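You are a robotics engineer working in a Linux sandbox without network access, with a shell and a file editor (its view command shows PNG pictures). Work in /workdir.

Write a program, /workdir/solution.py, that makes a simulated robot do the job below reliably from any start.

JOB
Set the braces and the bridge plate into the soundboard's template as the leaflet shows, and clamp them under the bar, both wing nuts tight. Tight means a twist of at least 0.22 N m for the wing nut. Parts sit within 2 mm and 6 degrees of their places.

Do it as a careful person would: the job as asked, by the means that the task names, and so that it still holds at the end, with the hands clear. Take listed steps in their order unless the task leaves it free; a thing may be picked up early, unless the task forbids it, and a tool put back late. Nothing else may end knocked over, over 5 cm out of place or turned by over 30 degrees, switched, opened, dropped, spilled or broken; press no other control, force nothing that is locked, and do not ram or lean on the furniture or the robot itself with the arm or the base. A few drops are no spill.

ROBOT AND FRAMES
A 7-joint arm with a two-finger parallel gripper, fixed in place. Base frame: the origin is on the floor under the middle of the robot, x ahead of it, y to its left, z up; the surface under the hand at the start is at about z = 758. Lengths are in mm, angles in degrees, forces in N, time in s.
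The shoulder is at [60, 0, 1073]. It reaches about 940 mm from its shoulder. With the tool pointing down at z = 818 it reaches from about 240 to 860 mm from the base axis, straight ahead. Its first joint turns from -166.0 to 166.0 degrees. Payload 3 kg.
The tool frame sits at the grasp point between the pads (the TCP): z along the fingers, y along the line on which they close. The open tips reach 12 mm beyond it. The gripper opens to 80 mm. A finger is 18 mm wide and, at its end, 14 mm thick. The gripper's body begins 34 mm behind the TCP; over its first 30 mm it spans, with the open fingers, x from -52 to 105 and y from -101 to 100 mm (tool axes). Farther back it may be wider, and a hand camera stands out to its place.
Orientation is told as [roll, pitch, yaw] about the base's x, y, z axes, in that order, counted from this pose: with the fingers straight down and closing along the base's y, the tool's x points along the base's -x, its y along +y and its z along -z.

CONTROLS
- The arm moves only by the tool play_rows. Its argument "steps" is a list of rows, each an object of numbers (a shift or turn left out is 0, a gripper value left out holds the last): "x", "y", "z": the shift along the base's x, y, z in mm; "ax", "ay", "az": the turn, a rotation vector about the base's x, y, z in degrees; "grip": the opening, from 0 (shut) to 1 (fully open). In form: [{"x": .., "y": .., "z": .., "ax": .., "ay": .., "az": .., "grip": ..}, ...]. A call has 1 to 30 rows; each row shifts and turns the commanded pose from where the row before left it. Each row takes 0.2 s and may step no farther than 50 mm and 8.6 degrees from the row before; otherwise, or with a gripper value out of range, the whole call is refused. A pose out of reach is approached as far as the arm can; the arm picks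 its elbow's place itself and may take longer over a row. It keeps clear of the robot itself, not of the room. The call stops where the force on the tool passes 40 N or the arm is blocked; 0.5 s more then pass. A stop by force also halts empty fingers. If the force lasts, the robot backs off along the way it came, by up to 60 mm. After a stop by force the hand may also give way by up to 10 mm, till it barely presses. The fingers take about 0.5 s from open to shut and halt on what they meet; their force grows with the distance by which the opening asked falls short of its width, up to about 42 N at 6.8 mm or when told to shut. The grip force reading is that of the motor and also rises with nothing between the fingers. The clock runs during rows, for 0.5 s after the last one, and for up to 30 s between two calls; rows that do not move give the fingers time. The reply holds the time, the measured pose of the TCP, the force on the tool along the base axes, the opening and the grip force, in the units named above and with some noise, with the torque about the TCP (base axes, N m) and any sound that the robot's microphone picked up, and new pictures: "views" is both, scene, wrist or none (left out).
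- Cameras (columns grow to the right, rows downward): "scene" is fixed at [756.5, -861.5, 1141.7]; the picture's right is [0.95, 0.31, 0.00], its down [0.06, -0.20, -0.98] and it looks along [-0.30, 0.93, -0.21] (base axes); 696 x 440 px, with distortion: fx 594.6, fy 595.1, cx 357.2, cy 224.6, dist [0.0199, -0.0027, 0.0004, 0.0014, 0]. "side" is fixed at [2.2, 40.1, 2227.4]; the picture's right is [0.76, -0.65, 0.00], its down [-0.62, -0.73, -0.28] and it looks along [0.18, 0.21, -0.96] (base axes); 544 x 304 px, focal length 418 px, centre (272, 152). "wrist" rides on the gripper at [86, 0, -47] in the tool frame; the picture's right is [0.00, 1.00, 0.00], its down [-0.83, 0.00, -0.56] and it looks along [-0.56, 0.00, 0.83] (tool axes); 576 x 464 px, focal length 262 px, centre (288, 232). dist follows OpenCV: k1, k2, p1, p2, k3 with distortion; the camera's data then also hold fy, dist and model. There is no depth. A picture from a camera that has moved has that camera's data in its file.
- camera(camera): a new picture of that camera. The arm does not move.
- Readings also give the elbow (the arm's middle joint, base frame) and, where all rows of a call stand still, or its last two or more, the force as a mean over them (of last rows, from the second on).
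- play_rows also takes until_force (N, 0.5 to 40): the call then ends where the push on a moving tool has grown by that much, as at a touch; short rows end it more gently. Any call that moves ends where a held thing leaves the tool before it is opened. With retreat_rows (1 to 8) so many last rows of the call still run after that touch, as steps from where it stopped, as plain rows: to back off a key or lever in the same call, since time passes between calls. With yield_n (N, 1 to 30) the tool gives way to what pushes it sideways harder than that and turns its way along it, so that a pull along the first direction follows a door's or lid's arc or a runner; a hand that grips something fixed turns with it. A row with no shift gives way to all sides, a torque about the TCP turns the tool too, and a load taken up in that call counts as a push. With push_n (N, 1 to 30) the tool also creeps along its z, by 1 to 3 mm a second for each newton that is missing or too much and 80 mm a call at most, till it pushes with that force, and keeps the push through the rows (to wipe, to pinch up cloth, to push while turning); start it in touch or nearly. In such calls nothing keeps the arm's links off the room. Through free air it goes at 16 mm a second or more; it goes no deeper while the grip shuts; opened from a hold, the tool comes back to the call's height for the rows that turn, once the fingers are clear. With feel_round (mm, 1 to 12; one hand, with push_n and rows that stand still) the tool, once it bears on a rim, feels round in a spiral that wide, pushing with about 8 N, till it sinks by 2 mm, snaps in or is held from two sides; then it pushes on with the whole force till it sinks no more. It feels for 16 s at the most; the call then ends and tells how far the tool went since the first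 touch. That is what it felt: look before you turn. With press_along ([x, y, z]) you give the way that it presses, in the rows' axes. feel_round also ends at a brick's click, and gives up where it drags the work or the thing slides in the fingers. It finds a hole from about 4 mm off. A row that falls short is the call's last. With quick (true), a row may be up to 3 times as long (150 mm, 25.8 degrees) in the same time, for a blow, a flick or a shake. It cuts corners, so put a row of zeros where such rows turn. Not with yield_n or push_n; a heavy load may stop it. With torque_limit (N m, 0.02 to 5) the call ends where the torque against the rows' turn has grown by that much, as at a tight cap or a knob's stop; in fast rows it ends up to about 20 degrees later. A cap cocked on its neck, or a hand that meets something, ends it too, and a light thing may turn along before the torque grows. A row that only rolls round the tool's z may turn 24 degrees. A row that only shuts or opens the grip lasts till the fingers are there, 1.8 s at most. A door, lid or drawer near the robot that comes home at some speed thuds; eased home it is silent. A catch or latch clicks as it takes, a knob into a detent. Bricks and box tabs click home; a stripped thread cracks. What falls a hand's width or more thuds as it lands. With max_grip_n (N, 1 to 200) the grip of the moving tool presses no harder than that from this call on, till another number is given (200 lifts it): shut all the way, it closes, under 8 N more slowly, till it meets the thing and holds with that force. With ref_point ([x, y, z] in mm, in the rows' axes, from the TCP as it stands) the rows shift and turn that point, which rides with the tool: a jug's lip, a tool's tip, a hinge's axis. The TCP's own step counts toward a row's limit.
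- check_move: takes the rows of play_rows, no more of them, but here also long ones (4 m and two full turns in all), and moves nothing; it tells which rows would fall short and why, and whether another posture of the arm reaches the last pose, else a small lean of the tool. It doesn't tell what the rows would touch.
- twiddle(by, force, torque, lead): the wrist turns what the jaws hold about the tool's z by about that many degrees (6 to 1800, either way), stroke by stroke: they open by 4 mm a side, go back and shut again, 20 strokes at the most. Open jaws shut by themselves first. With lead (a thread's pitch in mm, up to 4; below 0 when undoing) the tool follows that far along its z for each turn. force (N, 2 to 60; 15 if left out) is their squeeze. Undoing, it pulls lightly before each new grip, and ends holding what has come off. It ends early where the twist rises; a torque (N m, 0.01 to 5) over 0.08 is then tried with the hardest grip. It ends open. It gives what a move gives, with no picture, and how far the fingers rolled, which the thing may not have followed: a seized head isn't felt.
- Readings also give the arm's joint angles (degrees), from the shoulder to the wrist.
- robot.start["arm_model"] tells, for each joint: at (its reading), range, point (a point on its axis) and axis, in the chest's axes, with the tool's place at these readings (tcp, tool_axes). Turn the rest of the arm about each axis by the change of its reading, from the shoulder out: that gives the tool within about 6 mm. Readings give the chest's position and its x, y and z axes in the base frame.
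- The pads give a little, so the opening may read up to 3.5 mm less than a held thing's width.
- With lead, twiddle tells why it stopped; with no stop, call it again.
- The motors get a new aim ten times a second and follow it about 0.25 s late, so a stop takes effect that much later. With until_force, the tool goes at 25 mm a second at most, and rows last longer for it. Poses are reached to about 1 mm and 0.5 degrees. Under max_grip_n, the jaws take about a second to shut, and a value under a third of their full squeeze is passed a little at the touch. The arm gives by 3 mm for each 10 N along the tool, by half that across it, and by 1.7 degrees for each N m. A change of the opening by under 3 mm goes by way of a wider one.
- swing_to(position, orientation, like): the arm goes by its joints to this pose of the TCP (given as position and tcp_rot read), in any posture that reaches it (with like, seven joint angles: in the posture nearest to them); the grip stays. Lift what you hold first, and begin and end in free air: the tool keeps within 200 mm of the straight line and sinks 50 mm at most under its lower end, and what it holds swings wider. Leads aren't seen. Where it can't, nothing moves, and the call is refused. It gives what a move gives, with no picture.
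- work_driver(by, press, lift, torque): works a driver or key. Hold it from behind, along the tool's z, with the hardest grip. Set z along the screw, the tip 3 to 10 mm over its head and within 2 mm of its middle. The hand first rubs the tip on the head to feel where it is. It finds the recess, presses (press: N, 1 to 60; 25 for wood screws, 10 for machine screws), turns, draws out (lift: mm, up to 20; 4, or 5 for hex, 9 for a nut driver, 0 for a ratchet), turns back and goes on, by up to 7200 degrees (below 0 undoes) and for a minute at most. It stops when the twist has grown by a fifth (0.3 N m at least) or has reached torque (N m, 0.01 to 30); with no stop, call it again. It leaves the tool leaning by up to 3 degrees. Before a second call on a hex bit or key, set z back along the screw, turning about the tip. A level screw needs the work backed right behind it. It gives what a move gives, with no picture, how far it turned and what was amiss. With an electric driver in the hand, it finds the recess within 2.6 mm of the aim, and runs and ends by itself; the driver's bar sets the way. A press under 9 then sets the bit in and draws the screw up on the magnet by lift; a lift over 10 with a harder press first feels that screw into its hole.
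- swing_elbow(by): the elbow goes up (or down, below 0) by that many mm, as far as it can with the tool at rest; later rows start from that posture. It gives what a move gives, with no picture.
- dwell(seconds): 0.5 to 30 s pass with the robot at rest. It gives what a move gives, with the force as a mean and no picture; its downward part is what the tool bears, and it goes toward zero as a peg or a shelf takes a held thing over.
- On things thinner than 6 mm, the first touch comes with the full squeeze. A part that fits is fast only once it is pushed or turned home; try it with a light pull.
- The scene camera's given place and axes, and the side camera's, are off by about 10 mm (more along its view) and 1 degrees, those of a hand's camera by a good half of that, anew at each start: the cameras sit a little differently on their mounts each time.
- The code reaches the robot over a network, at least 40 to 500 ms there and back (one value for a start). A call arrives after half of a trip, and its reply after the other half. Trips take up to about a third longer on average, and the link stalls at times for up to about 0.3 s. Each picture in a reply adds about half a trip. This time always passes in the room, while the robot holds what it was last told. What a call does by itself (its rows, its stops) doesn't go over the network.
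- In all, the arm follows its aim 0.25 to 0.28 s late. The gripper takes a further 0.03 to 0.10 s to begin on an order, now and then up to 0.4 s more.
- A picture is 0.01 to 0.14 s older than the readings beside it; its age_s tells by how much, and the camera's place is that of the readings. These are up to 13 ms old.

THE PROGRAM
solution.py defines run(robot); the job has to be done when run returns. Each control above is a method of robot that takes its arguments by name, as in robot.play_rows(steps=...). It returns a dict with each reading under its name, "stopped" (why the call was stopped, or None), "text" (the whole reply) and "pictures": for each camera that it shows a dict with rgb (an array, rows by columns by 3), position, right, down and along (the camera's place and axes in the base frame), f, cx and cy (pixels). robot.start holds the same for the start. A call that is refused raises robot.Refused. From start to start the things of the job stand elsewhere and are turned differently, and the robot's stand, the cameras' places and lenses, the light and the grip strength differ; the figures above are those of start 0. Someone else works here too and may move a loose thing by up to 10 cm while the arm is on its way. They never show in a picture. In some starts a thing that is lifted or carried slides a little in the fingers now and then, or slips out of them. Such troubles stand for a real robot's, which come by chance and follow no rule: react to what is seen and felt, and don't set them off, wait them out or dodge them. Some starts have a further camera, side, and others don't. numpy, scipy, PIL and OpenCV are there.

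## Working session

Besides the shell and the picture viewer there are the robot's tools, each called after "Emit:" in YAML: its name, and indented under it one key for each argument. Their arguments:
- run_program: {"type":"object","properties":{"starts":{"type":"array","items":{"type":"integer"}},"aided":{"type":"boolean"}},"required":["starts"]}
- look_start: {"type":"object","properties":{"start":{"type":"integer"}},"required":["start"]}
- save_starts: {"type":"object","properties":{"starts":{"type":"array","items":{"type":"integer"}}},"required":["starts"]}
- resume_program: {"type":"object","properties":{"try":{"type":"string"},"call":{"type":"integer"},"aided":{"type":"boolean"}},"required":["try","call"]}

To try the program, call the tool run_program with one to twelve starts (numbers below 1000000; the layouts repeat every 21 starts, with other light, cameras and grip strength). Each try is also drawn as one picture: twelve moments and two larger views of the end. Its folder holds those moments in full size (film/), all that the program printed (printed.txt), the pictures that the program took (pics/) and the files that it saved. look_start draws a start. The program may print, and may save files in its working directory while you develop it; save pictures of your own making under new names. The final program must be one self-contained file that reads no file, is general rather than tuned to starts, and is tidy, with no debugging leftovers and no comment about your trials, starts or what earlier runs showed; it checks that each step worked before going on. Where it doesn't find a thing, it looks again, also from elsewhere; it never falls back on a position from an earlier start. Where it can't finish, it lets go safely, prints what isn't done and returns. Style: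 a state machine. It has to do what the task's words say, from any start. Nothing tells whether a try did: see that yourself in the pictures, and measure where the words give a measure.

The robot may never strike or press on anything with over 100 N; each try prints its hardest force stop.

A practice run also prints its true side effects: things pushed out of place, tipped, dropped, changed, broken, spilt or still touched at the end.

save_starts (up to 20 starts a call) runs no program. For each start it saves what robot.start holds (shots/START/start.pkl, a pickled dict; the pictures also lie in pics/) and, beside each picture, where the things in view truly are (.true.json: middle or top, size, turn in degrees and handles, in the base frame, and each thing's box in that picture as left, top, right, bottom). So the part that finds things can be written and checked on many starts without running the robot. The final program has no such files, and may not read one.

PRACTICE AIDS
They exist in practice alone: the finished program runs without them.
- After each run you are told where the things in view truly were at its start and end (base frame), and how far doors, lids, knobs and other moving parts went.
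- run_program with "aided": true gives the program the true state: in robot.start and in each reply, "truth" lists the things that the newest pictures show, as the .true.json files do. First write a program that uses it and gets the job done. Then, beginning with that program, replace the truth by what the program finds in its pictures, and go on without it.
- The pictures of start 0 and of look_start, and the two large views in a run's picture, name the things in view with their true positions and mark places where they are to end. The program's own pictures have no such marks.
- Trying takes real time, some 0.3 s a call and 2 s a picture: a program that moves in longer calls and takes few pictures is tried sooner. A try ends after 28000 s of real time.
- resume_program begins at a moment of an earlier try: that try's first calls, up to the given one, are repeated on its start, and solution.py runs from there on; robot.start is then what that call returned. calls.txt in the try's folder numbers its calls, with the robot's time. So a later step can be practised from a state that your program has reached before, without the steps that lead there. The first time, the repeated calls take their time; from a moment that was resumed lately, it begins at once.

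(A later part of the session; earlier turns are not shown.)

Emit:
run_program:
  starts: [357,362,364,366,372,376]

```text
start 357: the program ran to its end; ended at 547 s after 222 calls; force stops 0; side effects: none; picture: runs/068_start357/film.png
truly, at the start (base frame, mm): red-marked cross brace middle [50.0, 692.0, 748.0], turned 46.0 degrees; blue-marked cross brace middle [96.0, 667.0, 748.0], turned 44.0 degrees; wide shoulder brace middle [-124.0, 664.0, 748.0], turned 97.0 degrees; long tone bar middle [70.0, 820.0, 748.0], turned 24.0 degrees; short tone bar middle [456.0, 236.0, 748.0], turned 22.0 degrees; finger brace middle [688.0, 307.0, 746.0], turned -51.0 degrees; finger brace middle [491.0, 25.0, 746.0], turned 92.0 degrees; finger brace middle [309.0, 169.0, 746.0], turned -50.0 degrees; finger brace middle [472.0, 167.0, 746.0], turned 54.0 degrees; flat neck graft middle [647.0, 97.0, 744.0], turned -51.0 degrees; bridge plate middle [565.0, 300.0, 756.0], turned 66.0 degrees; clamp bar middle [80.0, 389.0, 749.0], turned -49.0 degrees; wing nut middle [434.0, 92.0, 750.0], turned 133.0 degrees; wing nut middle [668.0, 483.0, 750.0], turned 128.0 degrees; leaflet middle [466.0, 706.0, 873.0], turned -37.0 degrees; bridge plate rest middle [565.0, 300.0, 747.0], turned -24.0 degrees
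truly, at the end (base frame, mm): red-marked cross brace middle [50.0, 692.0, 748.0], turned 46.0 degrees; blue-marked cross brace middle [96.0, 667.0, 748.0], turned 44.0 degrees; wide shoulder brace middle [-124.0, 664.0, 748.0], turned 97.0 degrees; long tone bar middle [70.0, 820.0, 748.0], turned 24.0 degrees; short tone bar middle [381.0, 197.0, 748.0], turned 21.0 degrees; finger brace middle [688.0, 307.0, 746.0], turned -51.0 degrees; finger brace middle [491.0, 25.0, 746.0], turned 92.0 degrees; finger brace middle [309.0, 169.0, 746.0], turned -50.0 degrees; finger brace middle [432.0, 127.0, 746.0], turned 65.0 degrees; flat neck graft middle [647.0, 97.0, 744.0], turned -51.0 degrees; bridge plate middle [550.0, 326.0, 752.0], turned 58.0 degrees; clamp bar middle [80.0, 389.0, 749.0], turned -49.0 degrees; wing nut middle [434.0, 92.0, 750.0], turned 135.0 degrees; wing nut middle [668.0, 483.0, 750.0], turned 128.0 degrees; leaflet middle [466.0, 706.0, 873.0], turned -37.0 degrees
carry: the part has left the hand
The bridge plate is not found.
take: the bridge plate is not between the fingers
The bridge plate is not found.
The bridge plate is not found.
The bridge plate is not found.
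Not done: bridge plate, red-marked cross brace, blue-marked cross brace, long tone bar, short tone bar, finger brace, finger brace, finger brace, finger brace, flat neck graft, wide shoulder brace, clamp bar, wing nut, wing nut

start 362: the program ran to its end; ended at 1005 s after 528 calls; force stops 0; side effects: none; picture: runs/068_start362/film.png
truly, at the start (base frame, mm): red-marked cross brace middle [702.0, 397.0, 748.0], turned -7.0 degrees; blue-marked cross brace middle [515.0, 440.0, 748.0], turned 0.0 degrees; wide shoulder brace middle [394.0, 480.0, 748.0], turned -5.0 degrees; long tone bar middle [389.0, 534.0, 748.0], turned 13.0 degrees; short tone bar middle [668.0, -264.0, 748.0], turned 140.0 degrees; finger brace middle [540.0, -362.0, 746.0], turned -109.0 degrees; finger brace middle [473.0, -375.0, 746.0], turned 95.0 degrees; finger brace middle [426.0, -381.0, 746.0], turned -61.0 degrees; finger brace middle [550.0, -216.0, 746.0], turned -95.0 degrees; flat neck graft middle [398.0, -276.0, 744.0], turned -42.0 degrees; bridge plate middle [481.0, -252.0, 756.0], turned 3.0 degrees; clamp bar middle [348.0, 0.0, 749.0], turned 85.0 degrees; wing nut middle [573.0, -158.0, 750.0], turned 81.0 degrees; wing nut middle [309.0, -283.0, 750.0], turned 118.0 degrees; bridge plate rest middle [481.0, -252.0, 747.0], turned -87.0 degrees
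truly, at the end (base frame, mm): red-marked cross brace middle [504.0, 123.0, 768.0], turned -45.0 degrees; blue-marked cross brace middle [546.0, 123.0, 768.0], turned -135.0 degrees; wide shoulder brace middle [525.0, -6.0, 768.0], turned 0.0 degrees; long tone bar middle [530.0, 218.0, 768.0], turned -165.0 degrees; short tone bar middle [510.0, 250.0, 768.0], turned -162.0 degrees; finger brace middle [433.0, 151.0, 767.0], turned -135.0 degrees; finger brace middle [589.0, 122.0, 767.0], turned 135.0 degrees; finger brace middle [461.0, 123.0, 767.0], turned 45.0 degrees; finger brace middle [618.0, 150.0, 767.0], turned -45.0 degrees; flat neck graft middle [525.0, -33.0, 765.0], turned 0.0 degrees; bridge plate middle [526.0, 169.0, 763.0], turned -90.0 degrees; clamp bar middle [525.0, 121.0, 785.0], turned 90.0 degrees; wing nut middle [351.0, 83.0, 750.0], turned 45.0 degrees; bridge plate rest middle [482.0, -252.0, 747.0], turned -86.0 degrees
search: the arm was stopped (row 1 (row 1: the arm would meet the robot's body; short by 22.0 mm and 0.0 degrees))
search: the arm was stopped (row 1 (row 1: joint 4 at its end (1 is at the shoulder); short by 22.0 mm and 0.0 degrees))
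survey: the arm was stopped (row 1 (row 1: joint 4 at its end (1 is at the shoulder); short by 21.0 mm and 0.0 degrees))
search: the arm was stopped (row 1 (row 1: joint 4 at its end (1 is at the shoulder); short by 21.0 mm and 0.0 degrees))
survey: the arm was stopped (row 1 (row 1: joint 4 at its end (1 is at the shoulder); short by 21.0 mm and 0.0 degrees))
search: the arm was stopped (row 1 (row 1: joint 4 at its end (1 is at the shoulder); short by 21.0 mm and 0.0 degrees))
survey: the arm was stopped (row 1 (row 1: joint 4 at its end (1 is at the shoulder); short by 20.0 mm and 0.0 degrees))
search: the arm was stopped (row 1 (row 1: joint 4 at its end (1 is at the shoulder); short by 21.0 mm and 0.0 degrees))
survey: the arm was stopped (row 1 (row 1: joint 4 at its end (1 is at the shoulder); short by 21.0 mm and 0.0 degrees))
search: the arm was stopped (row 1 (row 1: joint 4 at its end (1 is at the shoulder); short by 20.0 mm and 0.0 degrees))
survey: the arm was stopped (row 1 (row 1: joint 4 at its end (1 is at the shoulder); short by 21.0 mm and 0.0 degrees))
finish: the arm was stopped (row 1 (row 1: joint 4 at its end (1 is at the shoulder); short by 21.0 mm and 0.0 degrees))
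Not done: wing nut

start 364: the program ran to its end; ended at 1649 s after 847 calls; force stops 0; side effects: none; picture: runs/068_start364/film.png
truly, at the start (base frame, mm): red-marked cross brace middle [293.0, 635.0, 748.0], turned -121.0 degrees; blue-marked cross brace middle [276.0, 766.0, 748.0], turned 64.0 degrees; wide shoulder brace middle [89.0, 657.0, 748.0], turned -51.0 degrees; long tone bar middle [189.0, 836.0, 748.0], turned 23.0 degrees; short tone bar middle [435.0, 207.0, 748.0], turned 138.0 degrees; finger brace middle [780.0, 38.0, 746.0], turned 125.0 degrees; finger brace middle [648.0, 17.0, 746.0], turned -135.0 degrees; finger brace middle [715.0, 206.0, 746.0], turned 7.0 degrees; finger brace middle [621.0, 92.0, 746.0], turned 74.0 degrees; flat neck graft middle [739.0, 135.0, 744.0], turned 42.0 degrees; bridge plate middle [775.0, 283.0, 756.0], turned 52.0 degrees; clamp bar middle [382.0, 325.0, 749.0], turned -45.0 degrees; wing nut middle [823.0, 309.0, 750.0], turned -35.0 degrees; wing nut middle [672.0, 275.0, 750.0], turned 68.0 degrees
truly, at the end (base frame, mm): red-marked cross brace middle [481.0, 443.0, 768.0], turned 0.0 degrees; blue-marked cross brace middle [511.0, 473.0, 768.0], turned -90.0 degrees; wide shoulder brace middle [587.0, 367.0, 768.0], turned -135.0 degrees; long tone bar middle [433.0, 529.0, 768.0], turned 60.0 degrees; short tone bar middle [397.0, 538.0, 768.0], turned 63.0 degrees; finger brace middle [542.0, 503.0, 767.0], turned -180.0 degrees; finger brace middle [542.0, 543.0, 767.0], turned -180.0 degrees; finger brace middle [451.0, 412.0, 767.0], turned 90.0 degrees; finger brace middle [412.0, 412.0, 767.0], turned 90.0 degrees; flat neck graft middle [607.0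, 347.0, 765.0], turned 45.0 degrees; bridge plate middle [464.0, 490.0, 763.0], turned -45.0 degrees; clamp bar middle [499.0, 456.0, 785.0], turned -45.0 degrees; wing nut middle [896.0, 301.0, 750.0], turned -38.0 degrees; wing nut middle [356.0, 599.0, 804.0], turned 140.0 degrees; leaflet middle [721.0, 652.0, 873.0], turned -53.0 degrees
take: the wing nut is not between the fingers
recover: the part has left the hand
take: the part has left the hand
take: the part has left the hand
take: the wing nut is not between the fingers
choose: the hand has no room at the wing nut
choose: the hand has no room at the wing nut
The wing nut is not found.
choose: the hand has no room at the wing nut
choose: the hand has no room at the wing nut
The wing nut is not found.
Not done: wing nut

start 366: the program ran to its end; ended at 1508 s after 746 calls; force stops 1, the hardest at 40 N; side effects: none; picture: runs/068_start366/film.png
truly, at the start (base frame, mm): red-marked cross brace middle [183.0, 468.0, 748.0], turned -130.0 degrees; blue-marked cross brace middle [145.0, 488.0, 748.0], turned 47.0 degrees; wide shoulder brace middle [167.0, 582.0, 748.0], turned 46.0 degrees; long tone bar middle [36.0, 514.0, 748.0], turned 38.0 degrees; short tone bar middle [621.0, 82.0, 748.0], turned 54.0 degrees; finger brace middle [525.0, 62.0, 746.0], turned -178.0 degrees; finger brace middle [708.0, 324.0, 746.0], turned 6.0 degrees; finger brace middle [625.0, 175.0, 746.0], turned 26.0 degrees; finger brace middle [579.0, -84.0, 746.0], turned 137.0 degrees; flat neck graft middle [732.0, 14.0, 744.0], turned -131.0 degrees; bridge plate middle [752.0, 161.0, 756.0], turned 55.0 degrees; clamp bar middle [325.0, 158.0, 749.0], turned -42.0 degrees; wing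 nut middle [784.0, -49.0, 750.0], turned 158.0 degrees; wing nut middle [621.0, -132.0, 750.0], turned -61.0 degrees; tone knob middle [732.0, -202.0, 749.0], turned -45.0 degrees; tailpiece cap nut middle [785.0, -156.0, 746.0], turned -45.0 degrees
truly, at the end (base frame, mm): red-marked cross brace middle [410.0, 302.0, 768.0], turned 0.0 degrees; blue-marked cross brace middle [441.0, 332.0, 768.0], turned -90.0 degrees; wide shoulder brace middle [516.0, 226.0, 768.0], turned 45.0 degrees; long tone bar middle [363.0, 389.0, 768.0], turned 60.0 degrees; short tone bar middle [326.0, 396.0, 768.0], turned 63.0 degrees; finger brace middle [471.0, 361.0, 767.0], turned -180.0 degrees; finger brace middle [341.0, 271.0, 767.0], turned -90.0 degrees; finger brace middle [381.0, 271.0, 767.0], turned 90.0 degrees; finger brace middle [471.0, 401.0, 767.0], turned -180.0 degrees; flat neck graft middle [536.0, 206.0, 765.0], turned -135.0 degrees; bridge plate middle [394.0, 349.0, 763.0], turned -45.0 degrees; clamp bar middle [428.0, 315.0, 785.0], turned -45.0 degrees; wing nut middle [571.0, 172.0, 804.0], turned -62.0 degrees; wing nut middle [285.0, 457.0, 804.0], turned 121.0 degrees
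take: the finger brace is not between the fingers
carry: the part has left the hand

start 372: the program ran to its end; ended at 1754 s after 886 calls; force stops 0; side effects: none; picture: runs/068_start372/film.png
truly, at the start (base frame, mm): red-marked cross brace middle [176.0, 727.0, 748.0], turned -117.0 degrees; blue-marked cross brace middle [-88.0, 776.0, 748.0], turned -129.0 degrees; wide shoulder brace middle [-23.0, 624.0, 748.0], turned 147.0 degrees; long tone bar middle [81.0, 833.0, 748.0], turned -156.0 degrees; short tone bar middle [504.0, 221.0, 748.0], turned 152.0 degrees; finger brace middle [525.0, 87.0, 746.0], turned 103.0 degrees; finger brace middle [603.0, 405.0, 746.0], turned 140.0 degrees; finger brace middle [352.0, 169.0, 746.0], turned 61.0 degrees; finger brace middle [551.0, 134.0, 746.0], turned -65.0 degrees; flat neck graft middle [440.0, 128.0, 744.0], turned -47.0 degrees; bridge plate middle [601.0, 291.0, 756.0], turned 61.0 degrees; clamp bar middle [219.0, 221.0, 749.0], turned 134.0 degrees; wing nut middle [646.0, 184.0, 750.0], turned -142.0 degrees; wing nut middle [638.0, 66.0, 750.0], turned 103.0 degrees; tone knob middle [590.0, -60.0, 749.0], turned -45.0 degrees
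truly, at the end (base frame, mm): red-marked cross brace middle [269.0, 443.0, 768.0], turned 0.0 degrees; blue-marked cross brace middle [299.0, 473.0, 768.0], turned -90.0 degrees; wide shoulder brace middle [375.0, 367.0, 768.0], turned 45.0 degrees; long tone bar middle [221.0, 529.0, 768.0], turned 60.0 degrees; short tone bar middle [185.0, 538.0, 768.0], turned -117.0 degrees; finger brace middle [330.0, 503.0, 767.0], turned 180.0 degrees; finger brace middle [240.0, 413.0, 767.0], turned 90.0 degrees; finger brace middle [200.0, 412.0, 767.0], turned 90.0 degrees; finger brace middle [330.0, 543.0, 767.0], turned 0.0 degrees; flat neck graft middle [395.0, 347.0, 765.0], turned -135.0 degrees; bridge plate middle [252.0, 490.0, 763.0], turned -45.0 degrees; clamp bar middle [285.0, 456.0, 785.0], turned 135.0 degrees; wing nut middle [144.0, 599.0, 804.0], turned -7.0 degrees; wing nut middle [429.0, 313.0, 804.0], turned -88.0 degrees; leaflet middle [498.0, 654.0, 873.0], turned -43.0 degrees
carry: the part has left the hand

start 376: the program ran to its end; ended at 2849 s after 1245 calls; force stops 0; side effects: none; picture: runs/068_start376/film.png
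truly, at the start (base frame, mm): red-marked cross brace middle [239.0, 629.0, 748.0], turned -135.0 degrees; blue-marked cross brace middle [274.0, 707.0, 748.0], turned 42.0 degrees; wide shoulder brace middle [147.0, 789.0, 748.0], turned 12.0 degrees; long tone bar middle [68.0, 657.0, 748.0], turned -47.0 degrees; short tone bar middle [600.0, 181.0, 748.0], turned 34.0 degrees; finger brace middle [596.0, 105.0, 746.0], turned -18.0 degrees; finger brace middle [645.0, 83.0, 746.0], turned -97.0 degrees; finger brace middle [855.0, 284.0, 746.0], turned -57.0 degrees; finger brace middle [653.0, -57.0, 746.0], turned 2.0 degrees; flat neck graft middle [711.0, 8.0, 744.0], turned -68.0 degrees; bridge plate middle [713.0, 229.0, 756.0], turned 51.0 degrees; clamp bar middle [260.0, 345.0, 749.0], turned -51.0 degrees; wing nut middle [818.0, 150.0, 750.0], turned -109.0 degrees; wing nut middle [497.0, 138.0, 750.0], turned 179.0 degrees
truly, at the end (base frame, mm): red-marked cross brace middle [446.0, 408.0, 768.0], turned 0.0 degrees; blue-marked cross brace middle [476.0, 438.0, 768.0], turned -90.0 degrees; wide shoulder brace middle [552.0, 332.0, 768.0], turned -135.0 degrees; long tone bar middle [398.0, 495.0, 768.0], turned -120.0 degrees; short tone bar middle [361.0, 503.0, 768.0], turned 63.0 degrees; finger brace middle [376.0, 377.0, 767.0], turned 91.0 degrees; finger brace middle [506.0, 468.0, 767.0], turned 0.0 degrees; finger brace middle [416.0, 377.0, 767.0], turned -90.0 degrees; finger brace middle [507.0, 508.0, 767.0], turned 0.0 degrees; flat neck graft middle [571.0, 312.0, 765.0], turned -135.0 degrees; bridge plate middle [429.0, 455.0, 763.0], turned -45.0 degrees; clamp bar middle [463.0, 420.0, 785.0], turned -45.0 degrees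; wing nut middle [606.0, 278.0, 804.0], turned 112.0 degrees; wing nut middle [320.0, 564.0, 804.0], turned 135.0 degrees
carry: the part has left the hand
take: the wing nut is not between the fingers
carry: the part has left the hand
take: the wing nut is not between the fingers
take: the wing nut is not between the fingers
```

```bash
cd /workdir; ls; ls dev; wc -l dev/src/*
```

```text
dev
pics
runs
shots
solution.py
start0
a.py
b.py
ba8.pkl
base.py
build.py
c.py
case346.pkl
case350.pkl
case355.pkl
case356.pkl
clean_ctx12.py
clean_ctx13.py
crop.py
d.py
dry.py
dryA.txt
dryB.txt
dryC.txt
dryD.txt
dryE.txt
drym.py
e.py
e1.py
e2.py
e3.py
e4.py
e5.py
e6.py
e7.py
e8.py
e9.py
ed.py
endcheck.py
f.py
fitgeo.py
fl.sh
forced.py
fs.sh
g.py
geo.py
h.py
health.py
i.py
init.pkl
j.py
k.py
l.py
lay.py
lays.pkl.gz
lays.py
lean.py
lg.sh
load.py
m.py
m_scene_0.png
m_scene_1.png
m_scene_2.png
m_side_0.png
m_side_1.png
m_side_2.png
m_wrist_0.png
m_wrist_1.png
m_wrist_2.png
mk13.py
mont.py
n.py
n1.txt
nl.sh
nutcov.py
nutcov2.py
nuthover.py
nutpics.py
nutsearch.py
o.py
p.py
pair.py
q.py
r.py
r1.py
r2.py
r3.py
r4.py
r4a.txt
r5.py
r6.py
r7.py
raw.py
redo.py
s.py
show.py
show2.py
show3.py
show4.py
sol.py
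sol_dev.py
src
src_ctx10
src_ctx11
src_ctx12
src_ctx13
src_ctx14
src_ctx3
src_ctx6
src_ctx7
src_ctx8
src_ctx9
t.png
t2.png
tail_lib.py
tail_log.py
tail_p.py
tail_s.py
tail_stop.py
tail_survey.py
tail_x1.py
tail_x10.py
tail_x11.py
tail_x12.py
tail_x13.py
tail_x14.py
tail_x15.py
tail_x16.py
tail_x17.py
tail_x18.py
tail_x19.py
tail_x2.py
tail_x20.py
tail_x21.py
tail_x3.py
tail_x4.py
tail_x5.py
tail_x6.py
tail_x6b.py
tail_x7.py
tail_x8.py
tail_x9.py
tile.py
topstat.py
trlast.py
u.py
unused.py
v.py
w.py
why.py
x21.sh
y.py
y2.py
z.py
   313 dev/src/10_model.py
   242 dev/src/20_view.py
   288 dev/src/30_fit.py
   109 dev/src/35_trace.py
   578 dev/src/40_plan.py
   144 dev/src/50_arm.py
   627 dev/src/60_job.py
  2301 total
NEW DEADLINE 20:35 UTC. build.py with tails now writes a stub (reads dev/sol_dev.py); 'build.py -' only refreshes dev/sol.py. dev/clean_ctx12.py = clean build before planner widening
run 059 (273-277, clean build) 5/5
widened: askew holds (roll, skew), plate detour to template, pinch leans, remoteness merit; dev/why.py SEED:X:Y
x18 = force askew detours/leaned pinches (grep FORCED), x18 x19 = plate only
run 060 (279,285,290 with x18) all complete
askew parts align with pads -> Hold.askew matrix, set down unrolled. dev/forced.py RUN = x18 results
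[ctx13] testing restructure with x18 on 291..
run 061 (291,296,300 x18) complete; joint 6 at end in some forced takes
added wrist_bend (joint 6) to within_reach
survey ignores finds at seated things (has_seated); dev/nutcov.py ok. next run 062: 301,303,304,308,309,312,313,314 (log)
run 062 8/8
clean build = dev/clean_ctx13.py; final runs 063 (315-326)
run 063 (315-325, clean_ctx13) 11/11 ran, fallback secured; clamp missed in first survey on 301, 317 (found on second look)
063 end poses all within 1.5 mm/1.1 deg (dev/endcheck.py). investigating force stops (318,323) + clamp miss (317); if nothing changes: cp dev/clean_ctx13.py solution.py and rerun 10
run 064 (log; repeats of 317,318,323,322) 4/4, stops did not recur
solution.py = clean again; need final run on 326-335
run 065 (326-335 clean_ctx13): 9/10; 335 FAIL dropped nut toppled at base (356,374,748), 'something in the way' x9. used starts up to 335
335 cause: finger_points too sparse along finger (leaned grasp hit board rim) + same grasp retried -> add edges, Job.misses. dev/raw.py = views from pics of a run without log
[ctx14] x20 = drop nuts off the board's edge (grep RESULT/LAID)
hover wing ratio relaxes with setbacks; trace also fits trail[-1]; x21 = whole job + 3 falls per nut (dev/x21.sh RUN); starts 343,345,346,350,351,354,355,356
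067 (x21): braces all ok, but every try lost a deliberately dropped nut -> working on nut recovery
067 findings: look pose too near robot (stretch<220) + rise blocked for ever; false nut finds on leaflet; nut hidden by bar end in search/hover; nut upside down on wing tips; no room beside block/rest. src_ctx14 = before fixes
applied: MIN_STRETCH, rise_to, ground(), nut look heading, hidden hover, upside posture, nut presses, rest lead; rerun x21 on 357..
```

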